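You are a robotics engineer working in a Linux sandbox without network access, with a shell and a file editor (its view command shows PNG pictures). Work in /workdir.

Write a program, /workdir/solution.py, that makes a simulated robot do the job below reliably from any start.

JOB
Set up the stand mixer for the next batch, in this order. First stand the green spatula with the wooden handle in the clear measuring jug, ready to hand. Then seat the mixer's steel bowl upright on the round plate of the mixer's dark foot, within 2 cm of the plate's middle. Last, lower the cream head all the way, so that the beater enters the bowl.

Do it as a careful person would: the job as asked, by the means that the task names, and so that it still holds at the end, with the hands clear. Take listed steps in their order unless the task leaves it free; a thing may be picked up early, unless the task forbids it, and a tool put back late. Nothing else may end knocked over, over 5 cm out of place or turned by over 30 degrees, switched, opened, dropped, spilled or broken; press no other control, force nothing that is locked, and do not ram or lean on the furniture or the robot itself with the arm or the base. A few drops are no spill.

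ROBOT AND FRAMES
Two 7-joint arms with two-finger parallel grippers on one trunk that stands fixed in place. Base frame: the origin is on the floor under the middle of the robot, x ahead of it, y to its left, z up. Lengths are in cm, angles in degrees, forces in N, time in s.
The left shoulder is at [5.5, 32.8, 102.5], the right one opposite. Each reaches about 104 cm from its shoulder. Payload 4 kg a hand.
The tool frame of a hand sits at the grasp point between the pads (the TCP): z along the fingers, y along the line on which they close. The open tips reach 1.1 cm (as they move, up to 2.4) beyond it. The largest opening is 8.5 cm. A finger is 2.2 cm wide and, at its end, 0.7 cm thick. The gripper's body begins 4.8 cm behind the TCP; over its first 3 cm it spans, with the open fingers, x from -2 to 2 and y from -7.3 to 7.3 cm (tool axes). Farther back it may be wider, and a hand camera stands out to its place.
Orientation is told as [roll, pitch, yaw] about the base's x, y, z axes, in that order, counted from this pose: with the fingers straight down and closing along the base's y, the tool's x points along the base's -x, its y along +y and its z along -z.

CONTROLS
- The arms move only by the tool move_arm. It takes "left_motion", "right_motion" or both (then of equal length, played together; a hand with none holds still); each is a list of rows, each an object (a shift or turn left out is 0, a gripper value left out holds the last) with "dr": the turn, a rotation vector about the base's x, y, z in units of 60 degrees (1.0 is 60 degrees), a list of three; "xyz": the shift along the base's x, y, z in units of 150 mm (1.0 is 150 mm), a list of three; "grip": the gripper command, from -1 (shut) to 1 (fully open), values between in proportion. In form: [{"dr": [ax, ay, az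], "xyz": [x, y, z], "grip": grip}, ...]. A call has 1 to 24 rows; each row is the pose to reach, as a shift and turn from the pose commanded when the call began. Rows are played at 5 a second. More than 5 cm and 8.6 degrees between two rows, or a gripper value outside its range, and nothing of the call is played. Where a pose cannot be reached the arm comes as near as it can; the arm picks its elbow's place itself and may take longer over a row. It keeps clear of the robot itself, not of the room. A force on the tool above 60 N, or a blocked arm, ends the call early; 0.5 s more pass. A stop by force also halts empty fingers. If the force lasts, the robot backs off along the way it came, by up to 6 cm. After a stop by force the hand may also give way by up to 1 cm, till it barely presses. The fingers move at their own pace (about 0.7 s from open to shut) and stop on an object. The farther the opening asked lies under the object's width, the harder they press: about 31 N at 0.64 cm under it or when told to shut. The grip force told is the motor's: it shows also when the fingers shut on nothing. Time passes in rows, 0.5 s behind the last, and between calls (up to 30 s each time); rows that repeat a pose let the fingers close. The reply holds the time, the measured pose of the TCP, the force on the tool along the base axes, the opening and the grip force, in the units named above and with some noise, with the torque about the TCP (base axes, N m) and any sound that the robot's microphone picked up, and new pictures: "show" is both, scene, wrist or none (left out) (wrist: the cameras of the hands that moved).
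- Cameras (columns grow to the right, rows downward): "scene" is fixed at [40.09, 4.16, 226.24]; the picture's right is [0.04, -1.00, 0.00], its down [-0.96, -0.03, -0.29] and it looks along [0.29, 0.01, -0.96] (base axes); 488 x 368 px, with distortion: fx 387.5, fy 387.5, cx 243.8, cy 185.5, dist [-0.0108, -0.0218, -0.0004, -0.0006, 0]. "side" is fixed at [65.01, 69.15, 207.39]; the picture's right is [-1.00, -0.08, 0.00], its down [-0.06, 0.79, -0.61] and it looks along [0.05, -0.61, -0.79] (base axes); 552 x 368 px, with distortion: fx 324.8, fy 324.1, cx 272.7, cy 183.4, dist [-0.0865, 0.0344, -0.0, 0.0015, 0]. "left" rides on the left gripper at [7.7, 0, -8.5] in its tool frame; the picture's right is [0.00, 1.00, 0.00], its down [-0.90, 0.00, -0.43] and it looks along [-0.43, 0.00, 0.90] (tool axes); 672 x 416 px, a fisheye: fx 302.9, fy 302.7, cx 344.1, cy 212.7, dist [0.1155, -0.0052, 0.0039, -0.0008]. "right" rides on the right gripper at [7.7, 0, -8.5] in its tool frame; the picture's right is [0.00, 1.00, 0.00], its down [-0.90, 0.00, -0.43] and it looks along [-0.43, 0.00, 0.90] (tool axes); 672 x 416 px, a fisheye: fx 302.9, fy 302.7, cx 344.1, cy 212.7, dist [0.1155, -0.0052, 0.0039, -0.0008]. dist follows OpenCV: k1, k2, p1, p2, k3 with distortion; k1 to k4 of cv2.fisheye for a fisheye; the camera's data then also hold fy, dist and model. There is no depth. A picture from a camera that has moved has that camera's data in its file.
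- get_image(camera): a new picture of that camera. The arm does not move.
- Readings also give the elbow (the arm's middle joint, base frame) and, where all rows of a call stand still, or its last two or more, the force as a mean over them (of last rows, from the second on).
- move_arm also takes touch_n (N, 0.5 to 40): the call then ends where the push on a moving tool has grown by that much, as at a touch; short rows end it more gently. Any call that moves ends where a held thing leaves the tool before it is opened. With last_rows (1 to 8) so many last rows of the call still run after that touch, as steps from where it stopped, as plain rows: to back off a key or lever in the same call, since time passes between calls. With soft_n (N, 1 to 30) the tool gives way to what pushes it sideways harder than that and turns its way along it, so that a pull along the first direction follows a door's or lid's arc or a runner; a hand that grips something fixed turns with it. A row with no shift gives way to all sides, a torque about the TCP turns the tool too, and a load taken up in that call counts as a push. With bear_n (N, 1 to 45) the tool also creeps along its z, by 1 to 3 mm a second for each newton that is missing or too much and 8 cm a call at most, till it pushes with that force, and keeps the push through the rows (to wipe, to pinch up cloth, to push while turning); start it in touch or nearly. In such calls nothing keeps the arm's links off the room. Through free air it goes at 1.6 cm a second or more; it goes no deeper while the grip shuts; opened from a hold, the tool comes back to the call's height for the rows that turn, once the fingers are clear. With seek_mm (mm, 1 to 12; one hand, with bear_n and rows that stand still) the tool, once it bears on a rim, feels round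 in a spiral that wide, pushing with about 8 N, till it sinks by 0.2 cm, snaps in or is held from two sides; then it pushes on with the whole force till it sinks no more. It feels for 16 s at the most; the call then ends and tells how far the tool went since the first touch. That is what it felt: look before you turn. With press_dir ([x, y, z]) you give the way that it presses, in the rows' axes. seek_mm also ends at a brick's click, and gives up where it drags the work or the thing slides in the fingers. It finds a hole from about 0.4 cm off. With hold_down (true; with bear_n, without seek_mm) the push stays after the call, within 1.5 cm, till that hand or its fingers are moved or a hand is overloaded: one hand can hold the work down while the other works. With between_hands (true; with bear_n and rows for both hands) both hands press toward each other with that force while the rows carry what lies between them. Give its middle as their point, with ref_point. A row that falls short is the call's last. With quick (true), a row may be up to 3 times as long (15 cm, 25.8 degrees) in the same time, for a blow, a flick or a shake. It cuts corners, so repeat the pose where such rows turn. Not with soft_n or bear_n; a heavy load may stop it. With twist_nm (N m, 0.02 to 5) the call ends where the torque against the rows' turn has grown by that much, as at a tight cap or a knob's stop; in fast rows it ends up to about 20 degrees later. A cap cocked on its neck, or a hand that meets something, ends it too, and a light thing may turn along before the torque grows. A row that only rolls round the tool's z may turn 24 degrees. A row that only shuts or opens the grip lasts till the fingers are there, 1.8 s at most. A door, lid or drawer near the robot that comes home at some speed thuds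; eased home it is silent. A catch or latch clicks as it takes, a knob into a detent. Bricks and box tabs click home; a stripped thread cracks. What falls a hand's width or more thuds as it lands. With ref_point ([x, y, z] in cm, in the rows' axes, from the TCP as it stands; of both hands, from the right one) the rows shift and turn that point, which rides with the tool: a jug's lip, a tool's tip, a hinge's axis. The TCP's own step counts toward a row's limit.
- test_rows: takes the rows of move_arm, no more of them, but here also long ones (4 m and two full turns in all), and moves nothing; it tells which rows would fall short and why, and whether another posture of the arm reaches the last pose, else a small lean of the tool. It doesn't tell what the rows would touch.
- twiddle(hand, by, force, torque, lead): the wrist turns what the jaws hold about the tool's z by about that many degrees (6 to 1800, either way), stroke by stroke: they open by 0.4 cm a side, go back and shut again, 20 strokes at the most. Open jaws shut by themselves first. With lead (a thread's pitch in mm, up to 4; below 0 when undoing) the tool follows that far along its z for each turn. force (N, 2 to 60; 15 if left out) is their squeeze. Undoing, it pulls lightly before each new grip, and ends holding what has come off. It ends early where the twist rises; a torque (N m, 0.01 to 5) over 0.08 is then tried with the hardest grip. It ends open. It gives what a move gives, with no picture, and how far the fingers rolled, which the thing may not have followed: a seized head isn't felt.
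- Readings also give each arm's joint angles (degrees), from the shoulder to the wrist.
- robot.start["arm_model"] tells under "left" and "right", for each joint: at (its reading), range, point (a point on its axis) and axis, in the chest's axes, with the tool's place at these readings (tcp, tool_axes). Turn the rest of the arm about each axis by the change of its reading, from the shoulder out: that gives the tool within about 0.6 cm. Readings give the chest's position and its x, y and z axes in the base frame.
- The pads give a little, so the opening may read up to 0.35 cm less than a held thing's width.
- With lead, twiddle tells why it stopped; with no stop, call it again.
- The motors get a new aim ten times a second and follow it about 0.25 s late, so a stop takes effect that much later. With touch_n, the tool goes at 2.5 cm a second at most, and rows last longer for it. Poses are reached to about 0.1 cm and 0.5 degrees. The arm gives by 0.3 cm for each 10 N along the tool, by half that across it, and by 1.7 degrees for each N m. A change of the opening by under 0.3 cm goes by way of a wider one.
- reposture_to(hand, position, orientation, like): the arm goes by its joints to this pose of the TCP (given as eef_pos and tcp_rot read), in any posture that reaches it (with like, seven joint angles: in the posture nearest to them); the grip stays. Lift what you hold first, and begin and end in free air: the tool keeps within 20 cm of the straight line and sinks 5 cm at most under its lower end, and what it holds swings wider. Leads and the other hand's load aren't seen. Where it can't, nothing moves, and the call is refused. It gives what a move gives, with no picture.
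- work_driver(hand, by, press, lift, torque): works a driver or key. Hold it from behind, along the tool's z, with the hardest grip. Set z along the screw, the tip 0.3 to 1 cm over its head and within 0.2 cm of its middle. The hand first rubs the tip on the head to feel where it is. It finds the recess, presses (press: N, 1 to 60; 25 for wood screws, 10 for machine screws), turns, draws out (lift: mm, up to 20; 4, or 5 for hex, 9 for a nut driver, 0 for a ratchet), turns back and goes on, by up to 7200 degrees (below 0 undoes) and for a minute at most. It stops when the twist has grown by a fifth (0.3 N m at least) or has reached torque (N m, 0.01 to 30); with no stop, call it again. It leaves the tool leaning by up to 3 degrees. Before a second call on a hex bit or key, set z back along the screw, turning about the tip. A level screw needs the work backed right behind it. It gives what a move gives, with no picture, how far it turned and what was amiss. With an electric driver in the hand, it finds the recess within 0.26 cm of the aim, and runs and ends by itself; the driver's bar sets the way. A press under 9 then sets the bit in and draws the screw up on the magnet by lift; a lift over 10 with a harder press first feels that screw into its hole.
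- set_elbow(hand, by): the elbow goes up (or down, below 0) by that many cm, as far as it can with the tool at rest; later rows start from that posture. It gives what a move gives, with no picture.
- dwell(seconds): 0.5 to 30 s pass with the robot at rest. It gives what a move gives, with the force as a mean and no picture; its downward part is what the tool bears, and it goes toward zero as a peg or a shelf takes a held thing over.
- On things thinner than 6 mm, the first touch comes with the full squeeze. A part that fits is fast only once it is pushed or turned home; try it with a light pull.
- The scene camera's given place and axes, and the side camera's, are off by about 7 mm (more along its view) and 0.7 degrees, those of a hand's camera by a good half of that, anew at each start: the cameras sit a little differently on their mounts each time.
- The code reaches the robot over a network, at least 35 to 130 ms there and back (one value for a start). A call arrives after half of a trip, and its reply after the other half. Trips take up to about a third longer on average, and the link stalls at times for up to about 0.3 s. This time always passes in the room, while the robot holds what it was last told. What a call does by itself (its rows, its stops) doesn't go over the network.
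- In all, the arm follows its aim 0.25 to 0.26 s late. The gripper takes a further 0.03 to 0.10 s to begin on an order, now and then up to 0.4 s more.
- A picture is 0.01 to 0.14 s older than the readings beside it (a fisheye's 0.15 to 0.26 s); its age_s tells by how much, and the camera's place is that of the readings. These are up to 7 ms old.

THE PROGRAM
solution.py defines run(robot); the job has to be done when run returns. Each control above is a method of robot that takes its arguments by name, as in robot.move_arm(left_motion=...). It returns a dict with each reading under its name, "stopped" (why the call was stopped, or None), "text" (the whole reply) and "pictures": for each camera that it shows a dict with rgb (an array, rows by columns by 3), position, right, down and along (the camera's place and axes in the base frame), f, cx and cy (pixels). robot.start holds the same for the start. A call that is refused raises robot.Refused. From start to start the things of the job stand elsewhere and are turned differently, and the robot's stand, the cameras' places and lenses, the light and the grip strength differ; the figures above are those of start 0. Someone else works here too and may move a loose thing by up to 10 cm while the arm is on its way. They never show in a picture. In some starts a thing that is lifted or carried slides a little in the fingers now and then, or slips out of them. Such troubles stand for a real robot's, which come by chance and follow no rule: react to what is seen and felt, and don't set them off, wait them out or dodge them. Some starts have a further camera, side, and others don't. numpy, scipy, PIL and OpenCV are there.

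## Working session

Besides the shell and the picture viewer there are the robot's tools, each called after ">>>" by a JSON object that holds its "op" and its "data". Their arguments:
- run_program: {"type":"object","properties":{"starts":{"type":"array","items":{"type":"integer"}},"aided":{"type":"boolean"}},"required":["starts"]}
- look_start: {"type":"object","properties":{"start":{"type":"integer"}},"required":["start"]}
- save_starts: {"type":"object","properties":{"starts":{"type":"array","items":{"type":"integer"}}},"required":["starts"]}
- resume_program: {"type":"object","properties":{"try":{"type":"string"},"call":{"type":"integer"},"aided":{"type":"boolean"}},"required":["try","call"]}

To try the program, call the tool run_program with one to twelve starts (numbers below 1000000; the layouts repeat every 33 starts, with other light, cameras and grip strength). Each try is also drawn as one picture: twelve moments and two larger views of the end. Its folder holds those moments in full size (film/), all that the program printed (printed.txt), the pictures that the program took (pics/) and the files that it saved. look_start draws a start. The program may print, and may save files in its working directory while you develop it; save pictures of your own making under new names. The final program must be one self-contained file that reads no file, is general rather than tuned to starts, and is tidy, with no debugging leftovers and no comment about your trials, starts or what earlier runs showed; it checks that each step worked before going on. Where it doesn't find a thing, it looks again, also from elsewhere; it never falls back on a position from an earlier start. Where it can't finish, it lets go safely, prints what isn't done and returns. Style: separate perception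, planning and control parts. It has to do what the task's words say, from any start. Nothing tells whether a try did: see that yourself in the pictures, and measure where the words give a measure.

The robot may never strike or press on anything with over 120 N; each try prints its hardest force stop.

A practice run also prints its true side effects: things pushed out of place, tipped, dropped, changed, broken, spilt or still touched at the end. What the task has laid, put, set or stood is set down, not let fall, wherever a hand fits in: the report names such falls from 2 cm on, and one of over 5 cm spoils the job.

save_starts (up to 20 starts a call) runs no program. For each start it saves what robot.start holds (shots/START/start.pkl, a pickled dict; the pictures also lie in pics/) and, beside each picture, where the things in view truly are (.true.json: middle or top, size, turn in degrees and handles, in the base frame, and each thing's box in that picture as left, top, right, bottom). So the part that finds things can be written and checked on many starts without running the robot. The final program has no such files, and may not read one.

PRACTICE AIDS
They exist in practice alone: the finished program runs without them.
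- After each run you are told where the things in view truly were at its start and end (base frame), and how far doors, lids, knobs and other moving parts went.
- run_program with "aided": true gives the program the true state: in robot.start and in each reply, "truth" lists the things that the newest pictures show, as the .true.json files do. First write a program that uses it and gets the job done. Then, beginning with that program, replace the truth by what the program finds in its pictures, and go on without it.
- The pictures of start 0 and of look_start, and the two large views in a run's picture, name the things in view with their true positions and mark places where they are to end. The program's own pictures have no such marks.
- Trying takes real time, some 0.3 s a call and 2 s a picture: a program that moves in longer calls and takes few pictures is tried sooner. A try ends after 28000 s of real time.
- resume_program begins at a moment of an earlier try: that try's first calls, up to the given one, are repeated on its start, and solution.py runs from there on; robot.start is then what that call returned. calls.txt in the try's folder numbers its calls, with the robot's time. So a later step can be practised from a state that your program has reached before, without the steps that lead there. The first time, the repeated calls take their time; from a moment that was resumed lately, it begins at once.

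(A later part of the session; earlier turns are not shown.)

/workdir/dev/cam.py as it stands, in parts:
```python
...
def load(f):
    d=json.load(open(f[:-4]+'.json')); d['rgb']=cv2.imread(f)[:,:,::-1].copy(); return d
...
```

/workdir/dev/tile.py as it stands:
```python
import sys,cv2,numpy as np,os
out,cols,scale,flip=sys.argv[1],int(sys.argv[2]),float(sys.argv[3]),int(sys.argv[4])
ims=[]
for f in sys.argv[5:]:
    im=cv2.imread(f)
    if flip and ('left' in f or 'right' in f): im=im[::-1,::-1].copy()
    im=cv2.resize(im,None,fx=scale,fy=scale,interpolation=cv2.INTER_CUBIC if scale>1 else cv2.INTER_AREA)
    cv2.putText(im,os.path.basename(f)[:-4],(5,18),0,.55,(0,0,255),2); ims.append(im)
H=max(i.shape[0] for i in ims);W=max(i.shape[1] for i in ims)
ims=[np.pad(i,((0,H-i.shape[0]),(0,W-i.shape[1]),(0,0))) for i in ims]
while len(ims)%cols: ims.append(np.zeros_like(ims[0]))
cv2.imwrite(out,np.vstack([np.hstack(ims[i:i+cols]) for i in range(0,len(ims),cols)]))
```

View /workdir/dev/t.png

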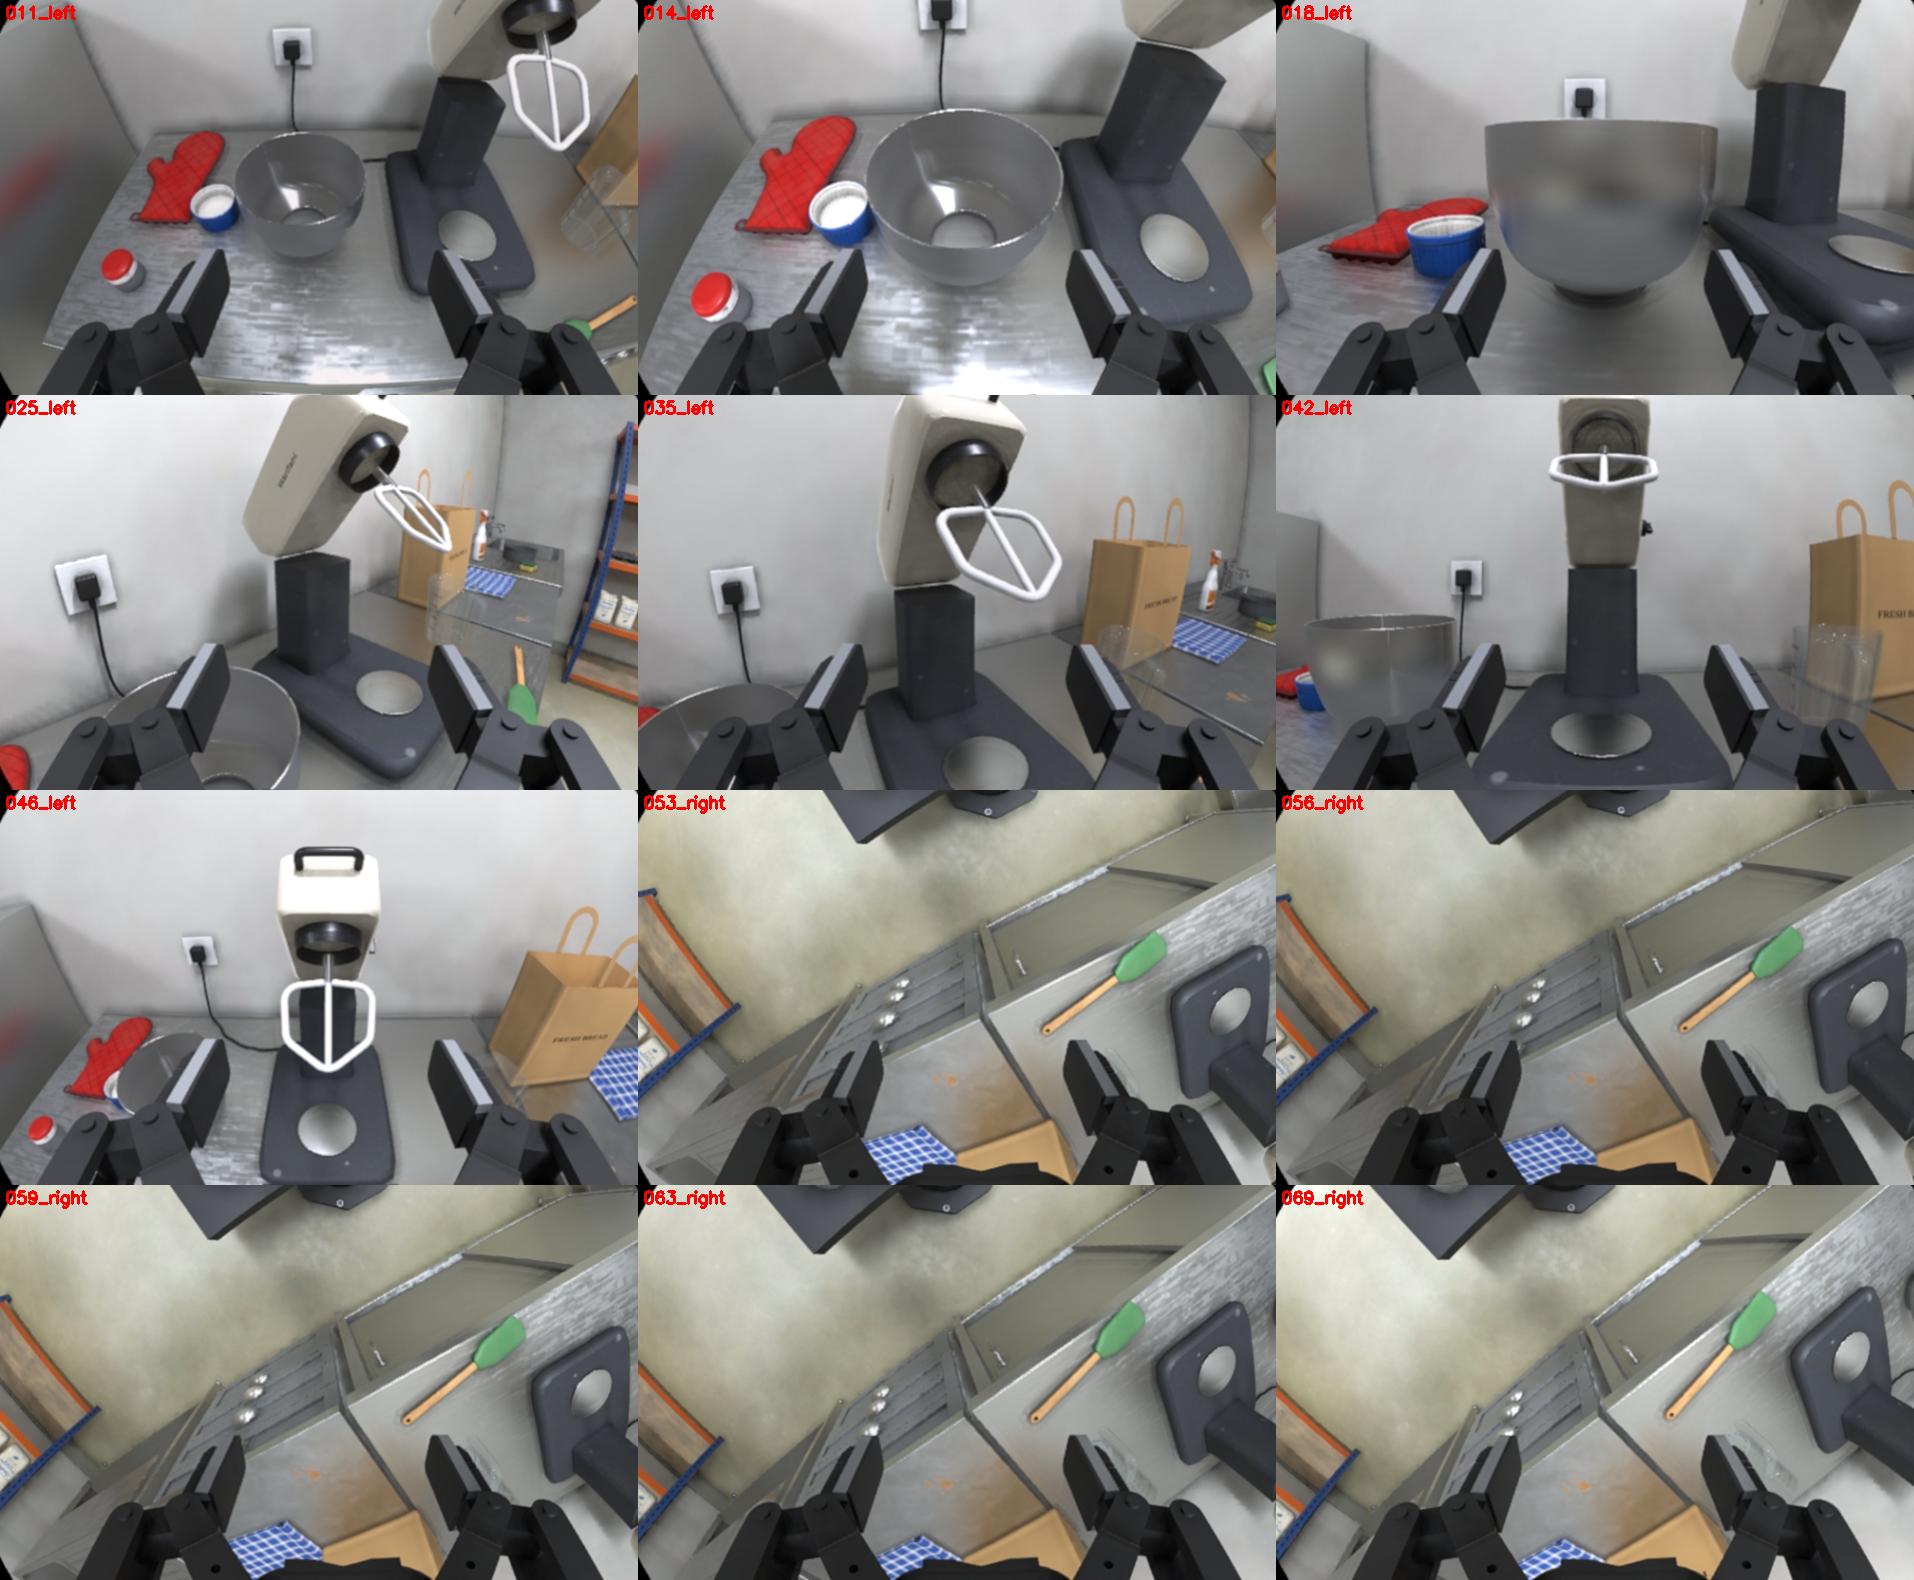

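```bash
cd /workdir && python - <<'E'
import pickle,numpy as np
d=pickle.load(open('shots/0/start.pkl','rb'))
print(d.keys())
for h in ('left','right'):
    for k,v in d['arm_model'][h].items(): print(h,k,v)
print(d['text'] if 'text' in d else '')
E
cat runs/005_start0/printed.txt | cut -c1-260 | head -70; cat runs/006_start0/printed.txt | cut -c1-260 | head -70; cat dev/room.py
```

```text
dict_keys(['stopped', 'text', 'clock', 'left_eef_pos', 'left_tcp_rot', 'left_ft_force', 'left_torque', 'left_opening', 'left_grasp_force', 'left_joint angles', 'left_elbow', 'right_eef_pos', 'right_tcp_rot', 'right_ft_force', 'right_torque', 'right_opening', 'right_grasp_force', 'right_joint angles', 'right_elbow', 'chest position', 'chest axes', 'pictures', 'arm_model'])
left at [-106.59, -14.64, -83.38, 89.8, -14.57, 91.87, -157.07]
left range [[-175.0, 175.0], [-126.0, 126.0], [-175.0, 175.0], [2.0, 145.0], [-175.0, 175.0], [-117.0, 117.0], [-175.0, 175.0]]
left point [[6.0, 33.0, -12.84], [5.49, 32.85, 0.0], [6.39, 27.57, 20.36], [8.16, 21.91, 40.55], [27.59, 29.46, 41.07], [37.34, 33.58, 41.41], [37.35, 33.55, 24.67]]
left axis [[0.0, 0.0, -1.0], [-0.9584, -0.2856, 0.0], [0.0722, -0.2422, 0.9675], [-0.3849, 0.8882, 0.251], [0.9204, 0.3897, 0.0326], [-0.3899, 0.9209, -0.0004], [0.0, -0.0004, -1.0]]
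left slides [False, False, False, False, False, False, False]
left tcp [37.35, 33.55, 10.46]
left tool_axes [[-1.0, -0.0002, 0.0], [-0.0002, 1.0, -0.0004], [0.0, -0.0004, -1.0]]
right at [-109.72, -22.02, -76.3, 89.86, -21.49, 95.15, -147.56]
right range [[-175.0, 175.0], [-126.0, 126.0], [-175.0, 175.0], [2.0, 145.0], [-175.0, 175.0], [-117.0, 117.0], [-175.0, 175.0]]
right point [[6.0, -33.0, -12.84], [5.49, -32.82, 0.0], [7.55, -25.18, 19.5], [10.55, -17.27, 38.78], [28.41, -27.9, 40.44], [37.33, -33.54, 41.41], [37.36, -33.52, 24.66]]
right axis [[0.0, 0.0, 1.0], [0.9414, -0.3374, 0.0], [-0.1265, -0.3529, -0.9271], [0.5269, 0.768, -0.3642], [-0.8408, 0.5336, -0.0911], [0.5358, 0.8444, 0.0006], [-0.0015, 0.0002, 1.0]]
right slides [False, False, False, False, False, False, False]
right tcp [37.38, -33.53, 10.46]
right tool_axes [[-1.0, -0.0007, -0.0015], [-0.0007, 1.0, -0.0002], [0.0015, -0.0002, -1.0]]
clock: 0.0
left_eef_pos: [37.35, 33.55, 112.94]
left_tcp_rot: [0.0, 0.0, 0.0]
left_ft_force: [-0.4, 0.0, 0.4]
left_torque: [0.0, 0.01, 0.0]
left_opening: 8.53
left_grasp_force: 0.1
left_joint angles: [-106.6, -14.6, -83.4, 89.8, -14.6, 91.9, -157.1]
left_elbow: [8.01, 21.97, 143.01]
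right_eef_pos: [37.38, -33.54, 112.97]
right_tcp_rot: [0.0, -0.1, 0.0]
right_ft_force: [-0.2, -1.3, -0.1]
right_torque: [-0.03, -0.02, 0.01]
right_opening: 8.54
right_grasp_force: 0.0
right_joint angles: [-109.7, -22.0, -76.3, 89.9, -21.5, 95.2, -147.6]
right_elbow: [10.67, -17.27, 141.36]
chest position: [0.01, 0.01, 102.47]
chest axes: [[1.0, 0.0, 0.0], [0.0, 1.0, 0.0], [0.0, 0.0, 1.0]]
bestq [   5.   15.  -64.  120.  114.   80. -127.] [ 11.  12. -55. 121. 113.  76. -38.] margin 24.0 elbow 143.0
solution.py:135: UserWarning: Gimbal lock detected. Setting third angle to zero since it is not possible to uniquely determine all angles.
  goq(c,'right',obs,bestq(c,'right',obs,[(p,Ra),(p,Rb)]))
qerr [ 1.1 -0.3  1.4 -0.1 -0.2 -0.3 -0.1]
  hop 57 deg dt 3.7 qerr [ 0.5 -0.1  0.8 -0.1 -0.6  0.1  0.4] perr 0.05 None
  hop 57 deg dt 3.6 qerr [-1.4  1.2 -2.7 -0.3 -0.   1.9  0.9] perr 0.05 None
REFUSED it found no way there; nothing moved [-46.  46. -53. 120. 100. -80. -31.] [-67.9  27.1 -65.5 109.5  61.7 -21.  -72. ]
 right t 17.4 p [ 52.02  -8.   124.99] rot [98.7, 89.8, -81.4] q [5.6, 14.3, -62.6, 120.5, 113.6, 79.5, -126.6] elb [15.65, -32.98, 143.29] F [0.0, -0.7, -0.8] T [0.01, 0.0, -0.01] open 8.54 0.1
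 right t 20.7 p [ 51.97  -8.04 125.03] rot [90.1, 0.2, -90.0] q [12.6, 11.2, -52.7, 120.8, 112.7, 75.5, -38.9] elb [14.03, -32.26, 143.67] F [-0.8, 0.2, -0.4] T [0.01, 0.02, -0.02] open 8.54 0.0
 right t 22.1 p [ 51.99  -8.04 125.01] rot [90.1, 0.4, -90.0] q [12.6, 11.2, -52.7, 120.8, 112.6, 75.5, -38.9] elb [14.12, -32.29, 143.63] F [-0.5, 0.6, -0.1] T [0.05, -0.01, 0.0] open 3.0 0.1
 right t 23.6 p [ 51.99  -8.04 125.02] rot [90.1, 0.4, -90.0] q [12.6, 11.2, -52.7, 120.8, 112.6, 75.5, -38.9] elb [14.12, -32.29, 143.63] F [0.0, -0.9, 0.3] T [0.0, 0.05, -0.01] open 0.0 24.1
-0.8 right t 25.1 p [ 51.99  -8.04 125.02] rot [90.1, 0.4, -90.0] q [12.6, 11.2, -52.7, 120.8, 112.6, 75.5, -38.9] elb [14.12, -32.29, 143.63] F [0.0, 0.1, -0.9] T [-0.02, 0.01, -0.04] open 0.79 0.1
-0.6 right t 26.1 p [ 51.99  -8.04 125.02] rot [90.1, 0.4, -90.0] q [12.6, 11.2, -52.7, 120.8, 112.6, 75.5, -38.9] elb [14.12, -32.29, 143.63] F [-0.3, -0.2, -0.6] T [0.01, 0.02, -0.01] open 1.68 0.1
0 right t 27.1 p [ 51.99  -8.04 125.02] rot [90.1, 0.4, -90.0] q [12.6, 11.2, -52.7, 120.8, 112.6, 75.5, -38.9] elb [14.12, -32.29, 143.63] F [-0.1, 0.2, 0.7] T [-0.01, -0.01, 0.01] open 4.29 0.1
0.5 right t 28.2 p [ 51.99  -8.04 125.02] rot [90.1, 0.4, -90.0] q [12.6, 11.2, -52.7, 120.8, 112.6, 75.5, -38.9] elb [14.12, -32.29, 143.63] F [-0.4, 0.1, 0.2] T [0.01, 0.0, -0.01] open 6.43 0.0
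  hop 37 deg dt 2.8 qerr [-0.   0.2 -0.1  0.1 -0.3  0.1  0.2] perr 0.04 None
REFUSED it found no way there; nothing moved [-35.  47. -53. 126.  58. -61.   4.] [-51.4  37.1 -58.8 118.2  59.1 -41.6 -33.4]
bestq [-23.  46. -53.  58.  20.  88. -98.] [-23.  46. -53.  58.  20.  88. -98.] margin 29.0 elbow 130.0
qerr [ 1.3 -1.2  3.9  0.  -2.8 -0.5  1.5]
empty right t 42.1 p [ 60.85 -26.01 102.63] rot [0.1, -14.9, 101.8] q [-21.4, 44.6, -49.0, 58.4, 17.2, 87.3, -96.3] elb [32.98, -44.22, 132.97] F [-0.2, 0.0, -0.7] T [0.01, -0.01, -0.02] open 4.29 0.0
down right t 46.7 p [ 60.88 -26.2   92.6 ] rot [0.1, -14.9, 101.8] q [-23.2, 49.1, -47.1, 70.2, 19.7, 72.8, -96.3] elb [34.58, -46.25, 130.57] F [-0.2, -0.7, 0.8] T [-0.02, -0.02, 0.0] open 4.29 0.0
shut right t 47.9 p [ 60.88 -26.22  92.64] rot [0.0, -15.3, 102.4] q [-23.5, 49.3, -47.4, 70.0, 19.5, 72.9, -95.5] elb [34.65, -46.51, 130.17] F [-0.4, -0.6, 0.6] T [-0.03, 0.01, -0.01] open 1.78 31.1
held right t 52.1 p [ 60.75 -26.04 110.6 ] rot [-0.2, -14.8, 101.8] q [-17.6, 42.9, -48.7, 44.3, 16.5, 100.7, -96.1] elb [32.9, -42.19, 133.62] F [-0.1, 0.3, -1.0] T [-0.09, -0.02, 0.02] open 1.78 30.6
[{'name': 'silicone spatula', 'centre': [59.2, -18.4, 108.5], 'size': [26.6, 5.4, 1.3], 'yaw': 101.0, 'tilt': 0, 'foot_top_z': [107.8, 109.3], 'handles': [[60.2, -23.3, 108.6]]}]
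tip [-1.91165381e+01  3.14867688e-15  7.08928569e+00]
bestq [-33.  27. -61.  84.  92.  24. -73.] [ -43.   37.  -72.  122.  147.   48. -125.] margin 23.0 elbow 133.0
qerr [ 1.8 -1.4  3.9  0.1 -1.7 -2.1 -0.2]
above right t 61.5 p [ 78.02 -26.07 128.64] rot [-0.1, 75.0, -175.2] q [-31.6, 25.3, -57.3, 84.0, 90.1, 21.9, -73.0] elb [20.39, -42.84, 140.8] F [0.8, -0.5, -0.9] T [-0.01, 0.04, 0.01] open 1.78 31.3
[{'name': 'silicone spatula', 'centre': [80.0, -25.8, 120.9], 'size': [26.6, 5.4, 1.3], 'yaw': 88.0, 'tilt': 90, 'foot_top_z': [107.6, 134.2], 'handles': [[80.0, -25.9, 125.8]]}]
STOP stopped in row 2 (right hand): the force on the tool changed by as much as was asked; the commanded pose now lies on the row's line, as far along as the tool got
in right t 63.9 p [ 78.07 -26.05 125.54] rot [-0.1, 75.0, -175.2] q [-30.6, 26.1, -54.8, 88.4, 104.1, 21.0, -87.8] elb [21.18, -42.91, 140.56] F [0.3, 0.3, -0.4] T [0.05, -0.01, 0.02] open 1.78 30.7
STOP stopped in row 2 (right hand): the force on the tool changed by as much as was asked; the commanded pose now lies on the row's line, as far along as the tool got
down right t 64.9 p [ 78.09 -26.03 125.54] rot [0.1, 75.0, -175.0] q [-30.5, 26.1, -54.8, 88.3, 103.9, 21.0, -87.6] elb [21.2, -42.64, 140.44] F [0.0, 0.1, 0.4] T [-0.01, 0.03, -0.04] open 1.78 31.1
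clock: 64.9
left_eef_pos: [63.47, 18.44, 116.12]
left_tcp_rot: [89.4, 68.8, -133.9]
left_ft_force: [-0.9, 0.3, -0.4]
left_torque: [-0.02, 0.03, -0.03]
left_opening: 8.53
left_grasp_force: 0.1
left_joint angles: [-51.5, 37.0, -58.8, 118.2, 59.2, -41.6, -33.5]
left_elbow: [20.86, 52.82, 136.51]
right_eef_pos: [78.09, -26.03, 125.54]
right_tcp_rot: [0.1, 75.0, -175.0]
right_ft_force: [0.0, 0.1, 0.4]
right_torque: [-0.01, 0.03, -0.04]
right_opening: 1.78
right_grasp_force: 31.1
right_joint angles: [-30.5, 26.1, -54.8, 88.3, 103.9, 21.0, -87.6]
right_elbow: [21.2, -42.64, 140.44]
right joints allow a turn about the tool's z of: [160.0, -350.0]
chest position: [0.01, 0.01, 102.47]
chest axes: [[1.0, 0.0, 0.0], [0.0, 1.0, 0.0], [0.0, 0.0, 1.0]]
stopped in row 2 (right hand): the force on the tool changed by as much as was asked; the commanded pose now lies on the row's line, as far along as the tool got
touch right t 67.5 p [ 78.08 -26.02 125.54] rot [0.0, 75.0, -175.0] q [-30.5, 26.1, -54.8, 88.3, 103.9, 21.0, -87.6] elb [21.2, -42.64, 140.44] F [-0.3, 0.1, 0.8] T [0.02, -0.01, -0.05] open 1.78 31.3
[{'name': 'silicone spatula', 'centre': [80.1, -25.8, 117.8], 'size': [26.6, 5.4, 1.3], 'yaw': 85.0, 'tilt': 90, 'foot_top_z': [104.5, 131.1], 'handles': [[80.0, -25.9, 122.7]]}]
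[{'name': 'silicone spatula', 'centre': [83.1, -26.8, 101.8], 'size': [26.6, 5.4, 1.3], 'yaw': -40.0, 'tilt': 121, 'foot_top_z': [90.0, 113.7], 'handles': [[81.1, -25.1, 106.0]]}, {'name': 'jug', 'top': [85.5, -29.2, 90.4], 'size': [7.2, 7.2], 'yaw': 179.0}, {
clock: 72.4
left_eef_pos: [63.48, 18.45, 116.11]
left_tcp_rot: [89.4, 68.8, -133.9]
left_ft_force: [0.0, -0.4, -0.1]
left_torque: [-0.04, -0.01, 0.01]
left_opening: 8.53
left_grasp_force: 0.0
left_joint angles: [-51.5, 37.1, -58.8, 118.2, 59.2, -41.6, -33.5]
left_elbow: [20.86, 52.82, 136.51]
right_eef_pos: [67.96, -26.96, 110.56]
right_tcp_rot: [-0.3, 75.1, -175.2]
right_ft_force: [0.0, -1.2, -0.6]
right_torque: [0.04, -0.03, -0.04]
no ik [ 52.  -9. 113.]
bestq [-11.  44. -51.  54.  67.  87. -78.] [ -3.  42. -64.  55.  64.  78. -51.] margin 30.0 elbow 130.0
qerr [ 1.2 -1.1  4.2 -0.  -3.2 -1.8  0.8]
empty left t 10.9 p [ 72.81  37.09 110.27] rot [0.2, 35.0, -129.9] q [-9.3, 42.6, -46.7, 54.4, 63.7, 84.8, -77.7] elb [33.47, 38.21, 133.86] F [0.7, 0.6, 0.8] T [0.02, 0.01, 0.01] open 4.23 0.0
at left t 14.7 p [ 75.58  40.79 103.74] rot [0.1, 35.0, -129.9] q [-13.0, 47.5, -45.4, 57.8, 66.2, 77.2, -79.6] elb [35.6, 40.35, 131.25] F [-0.3, 0.1, 0.2] T [0.0, 0.0, -0.01] open 4.23 0.0
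[{'name': 'mixer bowl', 'centre': [83.3, 34.3, 97.5], 'size': [23.7, 20.0, 15.0], 'yaw': 0.0, 'tilt': 0, 'foot_top_z': [90.0, 105.0], 'handles': [[94.5, 34.3, 100.0]]}]
shut left t 18.9 p [ 75.58  40.73 103.75] rot [0.1, 35.1, -130.0] q [-12.9, 47.5, -45.4, 57.9, 66.3, 77.2, -79.7] elb [35.65, 40.66, 131.39] F [-0.6, -0.7, -0.4] T [0.04, -0.07, -0.06] open 0.57 31.1
[{'name': 'mixer bowl', 'centre': [84.9, 35.0, 97.5], 'size': [23.7, 20.0, 15.0], 'yaw': 8.0, 'tilt': 0, 'foot_top_z': [90.0, 105.0], 'handles': [[96.0, 36.6, 100.0]]}]
lifted left t 24.3 p [ 76.01  40.54 110.73] rot [-0.6, 34.9, -130.2] q [-8.7, 46.7, -44.3, 44.1, 63.8, 85.7, -69.6] elb [35.88, 38.19, 132.01] F [-0.1, -0.5, -6.4] T [0.36, 0.43, -0.01] open 0.68 30.8
[{'name': 'mixer bowl', 'centre': [85.0, 34.8, 103.8], 'size': [23.7, 20.0, 15.0], 'yaw': 7.0, 'tilt': 3, 'foot_top_z': [95.4, 112.2], 'handles': [[96.2, 36.1, 105.8]]}]
lifted left t 30.0 p [ 76.01  40.54 110.73] rot [-0.6, 34.9, -130.2] q [-8.7, 46.7, -44.3, 44.1, 63.8, 85.7, -69.6] elb [35.88, 38.19, 132.01] F [0.8, -0.4, -5.6] T [0.32, 0.43, 0.02] open 0.68 30.4
[{'name': 'mixer bowl', 'centre': [85.0, 34.8, 103.8], 'size': [23.7, 20.0, 15.0], 'yaw': 7.0, 'tilt': 3, 'foot_top_z': [95.4, 112.2], 'handles': [[96.2, 36.1, 105.8]]}]
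over left t 39.1 p [ 77.06  14.8  110.72] rot [-0.1, 35.0, -175.1] q [-0.7, 47.0, -58.5, 51.3, 64.8, 73.4, -48.6] elb [36.24, 34.37, 131.83] F [-0.1, 0.4, -6.4] T [0.58, 0.05, 0.0] open 0.71 30.7
[{'name': 'mixer bowl', 'centre': [79.2, 4.5, 103.5], 'size': [23.7, 20.0, 15.0], 'yaw': -39.0, 'tilt': 5, 'foot_top_z': [94.8, 112.3], 'handles': [[87.9, -2.6, 105.4]]}]
down left t 41.5 p [ 77.12  14.85 110.19] rot [-0.1, 35.0, -175.1] q [-0.9, 47.1, -58.3, 52.0, 64.8, 72.8, -49.0] elb [36.26, 34.37, 131.47] F [0.4, 1.2, -5.2] T [0.53, 0.07, 0.04] open 0.71 31.3
down left t 44.5 p [ 77.11  14.83 109.62] rot [-0.1, 35.0, -175.1] q [-1.1, 47.2, -58.1, 53.0, 64.9, 72.0, -49.7] elb [36.58, 34.58, 131.67] F [0.2, 1.7, -5.8] T [0.54, 0.07, 0.02] open 0.71 30.7
down left t 46.7 p [ 77.13  14.77 109.12] rot [-0.1, 35.0, -175.1] q [-1.3, 47.3, -57.8, 53.8, 65.0, 71.4, -50.3] elb [36.45, 34.49, 131.2] F [0.0, -0.6, -6.6] T [0.57, 0.01, 0.0] open 0.71 30.5
down left t 49.7 p [ 77.1   14.84 108.63] rot [0.1, 35.0, -175.0] q [-1.8, 47.3, -57.8, 54.8, 64.9, 70.6, -50.8] elb [36.36, 34.53, 131.35] F [-0.3, -0.3, -5.2] T [0.44, 0.09, -0.07] open 0.71 30.5
down left t 52.7 p [ 77.1   14.72 108.16] rot [-0.1, 35.0, -175.0] q [-1.6, 47.4, -57.4, 55.4, 65.2, 70.1, -51.4] elb [36.3, 34.84, 131.23] F [0.4, 0.0, -4.9] T [0.5, 0.1, -0.01] open 0.65 30.4
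down left t 54.9 p [ 76.99  14.8  107.86] rot [0.4, 35.0, -174.7] q [-2.1, 47.3, -57.4, 56.4, 65.0, 69.4, -52.0] elb [36.4, 35.15, 131.55] F [1.0, 2.5, 2.3] T [0.29, 0.12, 0.01] open 0.61 30.5
[{'name': 'mixer bowl', 'centre': [79.6, 4.2, 101.6], 'size': [23.7, 20.0, 15.0], 'yaw': -36.0, 'tilt': 0, 'foot_top_z': [94.0, 109.1], 'handles': [[88.6, -2.5, 104.1]]}]
open left t 59.9 p [ 76.97  14.81 107.84] rot [0.7, 34.9, -174.5] q [-2.3, 47.3, -57.5, 56.5, 64.8, 69.2, -52.0] elb [36.55, 34.94, 131.63] F [1.4, -0.2, 0.8] T [0.01, 0.01, 0.02] open 4.26 0.0
[{'name': 'mixer bowl', 'centre': [79.6, 4.2, 101.6], 'size': [23.7, 20.0, 15.0], 'yaw': -36.0, 'tilt': 0, 'foot_top_z': [94.0, 109.1], 'handles': [[88.6, -2.4, 104.0]]}]
  hop 45 deg dt 3.1 qerr [ 2.3 -0.9  3.4  0.1 -2.1 -0.3  1.8] perr 0.03 None
  hop 44 deg dt 3.0 qerr [ 0.3 -0.9  1.1  0.1 -5.9 -0.7  5.1] perr 0.05 None
REFUSED it found no way there; nothing moved [-64.  54. -81. 109.  86. -39. -28.] [-79.1  28.  -78.4 102.5  44.3   5.4 -62.9]
bestq [  9.  40. -83.  46. -70. -75.  35.] [ -2.  45. -78. 101. -53. -84. -16.] margin 29.0 elbow 131.0
qerr [-0.1 -1.3  3.7  0.2 -3.4  1.9 -0.5]
at left t 87.7 p [ 81.79   4.93 140.11] rot [75.0, 0.1, -89.6] q [15.7, 46.4, -75.8, 31.1, -70.9, -66.8, 42.8] elb [34.95, 26.15, 131.84] F [-0.4, -0.2, -0.4] T [0.0, 0.03, -0.01] open 2.6 0.1
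shut left t 91.6 p [ 81.77   4.94 140.11] rot [75.0, 0.7, -89.8] q [15.6, 46.3, -75.8, 31.1, -70.9, -66.8, 43.3] elb [34.95, 26.15, 131.84] F [-0.4, 0.0, 0.2] T [0.37, -0.03, -0.11] open 1.09 31.1
arc left t 93.3 p [ 79.76   4.93 138.87] rot [75.7, 0.2, -90.2] q [9.6, 44.6, -78.5, 43.5, -69.2, -68.3, 34.8] elb [34.88, 29.08, 132.91] F [3.7, -0.4, 2.0] T [0.71, -0.1, 0.02] open 1.13 30.8
  still left t 94.5 p [ 79.71   4.93 138.85] rot [75.6, 0.2, -90.2] q [9.6, 44.6, -78.5, 43.5, -69.2, -68.3, 34.9] elb [34.88, 29.08, 132.91] F [3.1, -0.9, 0.5] T [0.67, -0.09, 0.03] open 1.13 30.5
[45.4]
arc left t 96.3 p [ 77.42   4.95 137.2 ] rot [75.8, 0.3, -89.7] q [6.1, 42.7, -78.5, 53.0, -69.0, -70.1, 27.4] elb [33.89, 30.99, 134.05] F [3.5, -1.7, 0.0] T [0.61, -0.05, 0.04] open 1.13 31.0
  still left t 97.3 p [ 77.4    4.95 137.18] rot [75.8, 0.3, -89.7] q [6.1, 42.7, -78.5, 53.1, -69.0, -70.2, 27.4] elb [33.89, 30.99, 134.05] F [2.8, -1.8, -0.1] T [0.61, -0.08, 0.01] open 1.13 30.8
[40.0]
arc left t 99.0 p [ 75.35   4.98 135.38] rot [76.6, 0.0, -90.3] q [2.1, 41.0, -79.0, 62.5, -68.4, -70.2, 20.2] elb [33.3, 32.93, 134.78] F [3.7, -3.6, -0.8] T [0.56, -0.07, 0.06] open 1.13 30.8
  still left t 100.1 p [ 75.33   4.98 135.36] rot [76.6, 0.0, -90.3] q [2.0, 41.0, -79.0, 62.5, -68.4, -70.2, 20.2] elb [33.3, 32.93, 134.78] F [2.8, -2.9, 0.6] T [0.56, -0.09, 0.07] open 1.13 30.8
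[35.0]
arc left t 101.8 p [ 73.56   4.96 133.51] rot [76.9, -0.3, -90.0] q [0.0, 40.4, -79.9, 69.3, -66.8, -72.0, 14.2] elb [32.69, 33.89, 134.91] F [2.6, -3.2, -1.4] T [0.7, -0.12, 0.01] open 1.13 31.3
  still left t 102.8 p [ 73.54   4.96 133.49] rot [77.0, -0.2, -90.1] q [-0.2, 40.3, -80.0, 69.5, -66.9, -71.9, 14.2] elb [32.46, 34.19, 135.14] F [1.7, -3.0, 0.2] T [0.62, -0.07, 0.05] open 1.13 31.1
[30.2]
arc left t 104.5 p [ 71.97   4.97 131.5 ] rot [77.6, -0.2, -90.0] q [-1.7, 39.4, -79.5, 76.1, -65.6, -72.8, 8.2] elb [32.07, 35.01, 135.33] F [2.2, -3.5, 1.0] T [0.61, -0.07, 0.01] open 1.13 31.1
  still left t 105.6 p [ 71.94   4.97 131.45] rot [77.6, -0.2, -90.0] q [-1.8, 39.4, -79.6, 76.2, -65.6, -72.8, 8.2] elb [32.07, 35.01, 135.33] F [1.9, -3.6, 0.7] T [0.61, -0.06, 0.03] open 1.13 30.9
[25.4]
arc left t 107.3 p [ 70.4    4.96 129.19] rot [78.1, -0.2, -90.2] q [-3.2, 39.5, -80.2, 82.5, -63.5, -74.5, 2.8] elb [32.27, 35.66, 135.37] F [-0.2, -2.5, 1.4] T [0.35, -0.15, -0.02] open 1.09 30.9
  still left t 108.4 p [ 70.39   4.96 129.17] rot [78.0, -0.2, -90.2] q [-3.2, 39.5, -80.2, 82.5, -63.5, -74.5, 2.8] elb [32.27, 35.66, 135.37] F [-0.5, -2.5, 0.7] T [0.37, -0.11, -0.01] open 1.09 30.4
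[20.2]
arc left t 110.1 p [ 69.14   4.98 126.82] rot [78.8, -0.2, -89.8] q [-3.2, 39.4, -78.9, 87.9, -61.5, -76.2, -3.1] elb [32.04, 35.29, 135.26] F [-0.7, -2.7, 0.9] T [0.31, -0.18, -0.02] open 1.09 31.0
  still left t 111.2 p [ 69.12   4.98 126.78] rot [78.7, -0.2, -89.8] q [-3.2, 39.4, -78.9, 87.9, -61.5, -76.3, -3.2] elb [32.04, 35.29, 135.26] F [-0.1, -3.7, 0.2] T [0.28, -0.13, -0.01] open 1.09 30.7
[15.2]
arc left t 112.9 p [ 68.06   4.97 124.26] rot [79.2, -0.2, -90.2] q [-3.6, 40.3, -78.6, 93.2, -59.1, -78.0, -8.1] elb [32.53, 35.6, 134.99] F [-0.9, -5.2, 0.5] T [0.16, -0.11, -0.01] open 1.09 31.0
  still left t 114.0 p [ 68.05   4.97 124.23] rot [79.1, -0.2, -90.2] q [-3.7, 40.3, -78.6, 93.2, -59.1, -77.9, -8.1] elb [32.6, 35.87, 135.01] F [-0.3, -4.6, 0.2] T [0.09, -0.12, -0.04] open 1.09 31.2
[10.0]
arc left t 115.7 p [ 67.3    4.98 121.69] rot [79.2, -0.4, -90.2] q [-3.2, 41.0, -77.1, 97.3, -57.4, -79.4, -12.7] elb [33.03, 35.62, 134.43] F [-2.0, -2.9, 1.2] T [0.07, -0.1, -0.02] open 1.09 30.8
  still left t 116.8 p [ 67.24   4.99 121.62] rot [79.3, -0.4, -90.2] q [-3.1, 41.0, -77.0, 97.5, -57.2, -79.5, -13.0] elb [33.16, 35.22, 134.7] F [-3.1, -4.1, -0.4] T [0.15, -0.08, -0.1] open 1.09 30.4
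[4.9]
arc left t 118.5 p [ 66.72   4.97 119.19] rot [79.8, -0.2, -90.0] q [-2.0, 42.8, -75.6, 100.9, -54.5, -82.2, -17.0] elb [34.01, 35.08, 134.01] F [-3.7, -3.1, 1.2] T [-0.2, -0.11, -0.14] open 1.09 30.9
  still left t 119.6 p [ 66.71   4.97 119.16] rot [79.8, -0.2, -90.0] q [-2.0, 42.8, -75.6, 100.9, -54.5, -82.2, -17.0] elb [34.01, 35.08, 134.01] F [-5.2, -3.7, 0.7] T [-0.17, -0.09, -0.14] open 1.09 30.6
[0.2]
arc left t 120.5 p [ 66.7    4.98 119.05] rot [80.3, -0.2, -90.0] q [-1.8, 42.9, -75.2, 101.4, -53.8, -82.5, -17.7] elb [34.38, 35.09, 133.6] F [0.0, -6.5, 8.1] T [-0.12, -0.05, -0.08] open 1.09 30.5
  still left t 121.6 p [ 66.7    4.98 119.05] rot [80.4, -0.2, -90.0] q [-1.8, 42.9, -75.2, 101.4, -53.8, -82.5, -17.7] elb [34.38, 35.09, 133.6] F [-1.1, -5.0, 8.9] T [-0.13, -0.03, -0.08] open 1.09 30.5
[-0.0]
arc left t 122.6 p [ 66.71   4.98 119.01] rot [81.7, -0.2, -89.9] q [-1.4, 43.1, -74.2, 102.3, -52.1, -83.1, -19.2] elb [34.41, 34.56, 133.62] F [4.6, -6.2, 21.8] T [-0.02, -0.27, -0.16] open 1.09 31.1
  still left t 123.7 p [ 66.71   4.98 119.01] rot [81.7, -0.2, -89.9] q [-1.4, 43.1, -74.2, 102.3, -52.1, -83.1, -19.2] elb [34.41, 34.56, 133.62] F [4.9, -5.8, 22.4] T [-0.05, -0.26, -0.12] open 1.09 30.8
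[-0.0]
import sys,pickle,json; sys.path.insert(0,'dev')
from cam import *
X,Y,Z=np.eye(3)
ims=[]
for s in (0,4,7,10,20,8):
    d=pickle.load(open(f'shots/{s}/start.pkl','rb'))['pictures']
    for c in ('scene','side'):
        ims.append(rect(d[c],[0,0,90],-Y,X,(-100,120),(0,130),3.3,10))
cv2.imwrite('dev/t.png',grid(ims[:8],2))
```

```bash
cd /workdir && ls runs/005_start0/pics/*.png runs/006_start0/pics/*.png | xargs -n1 basename | tr '\n' ' '; python dev/tile.py dev/t.png 4 0.72 0 $(ls runs/005_start0/pics/*.png | tail -n 19)
```

```text
000_left.png 000_right.png 000_scene.png 000_side.png 010_left.png 013_left.png 015_left.png 016_right.png 018_left.png 019_right.png 033_right.png 037_right.png 039_right.png 043_scene.png 044_right.png 049_left.png 050_right.png 055_left.png 056_right.png 060_left.png 061_right.png 063_left.png 064_right.png 065_scene.png 000_left.png 000_right.png 000_scene.png 000_side.png 008_left.png 010_left.png 014_left.png 018_left.png 019_right.png 022_left.png 027_left.png 028_right.png 044_left.png 048_left.png 050_left.png 051_right.png 064_left.png 068_left.png 069_right.png 072_left.png 076_right.png 079_right.png 083_right.png 086_right.png 090_right.png 093_right.png 097_right.png 100_right.png 104_right.png 107_right.png 110_right.png 114_right.png 115_left.png 119_left.png 120_right.png 
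```

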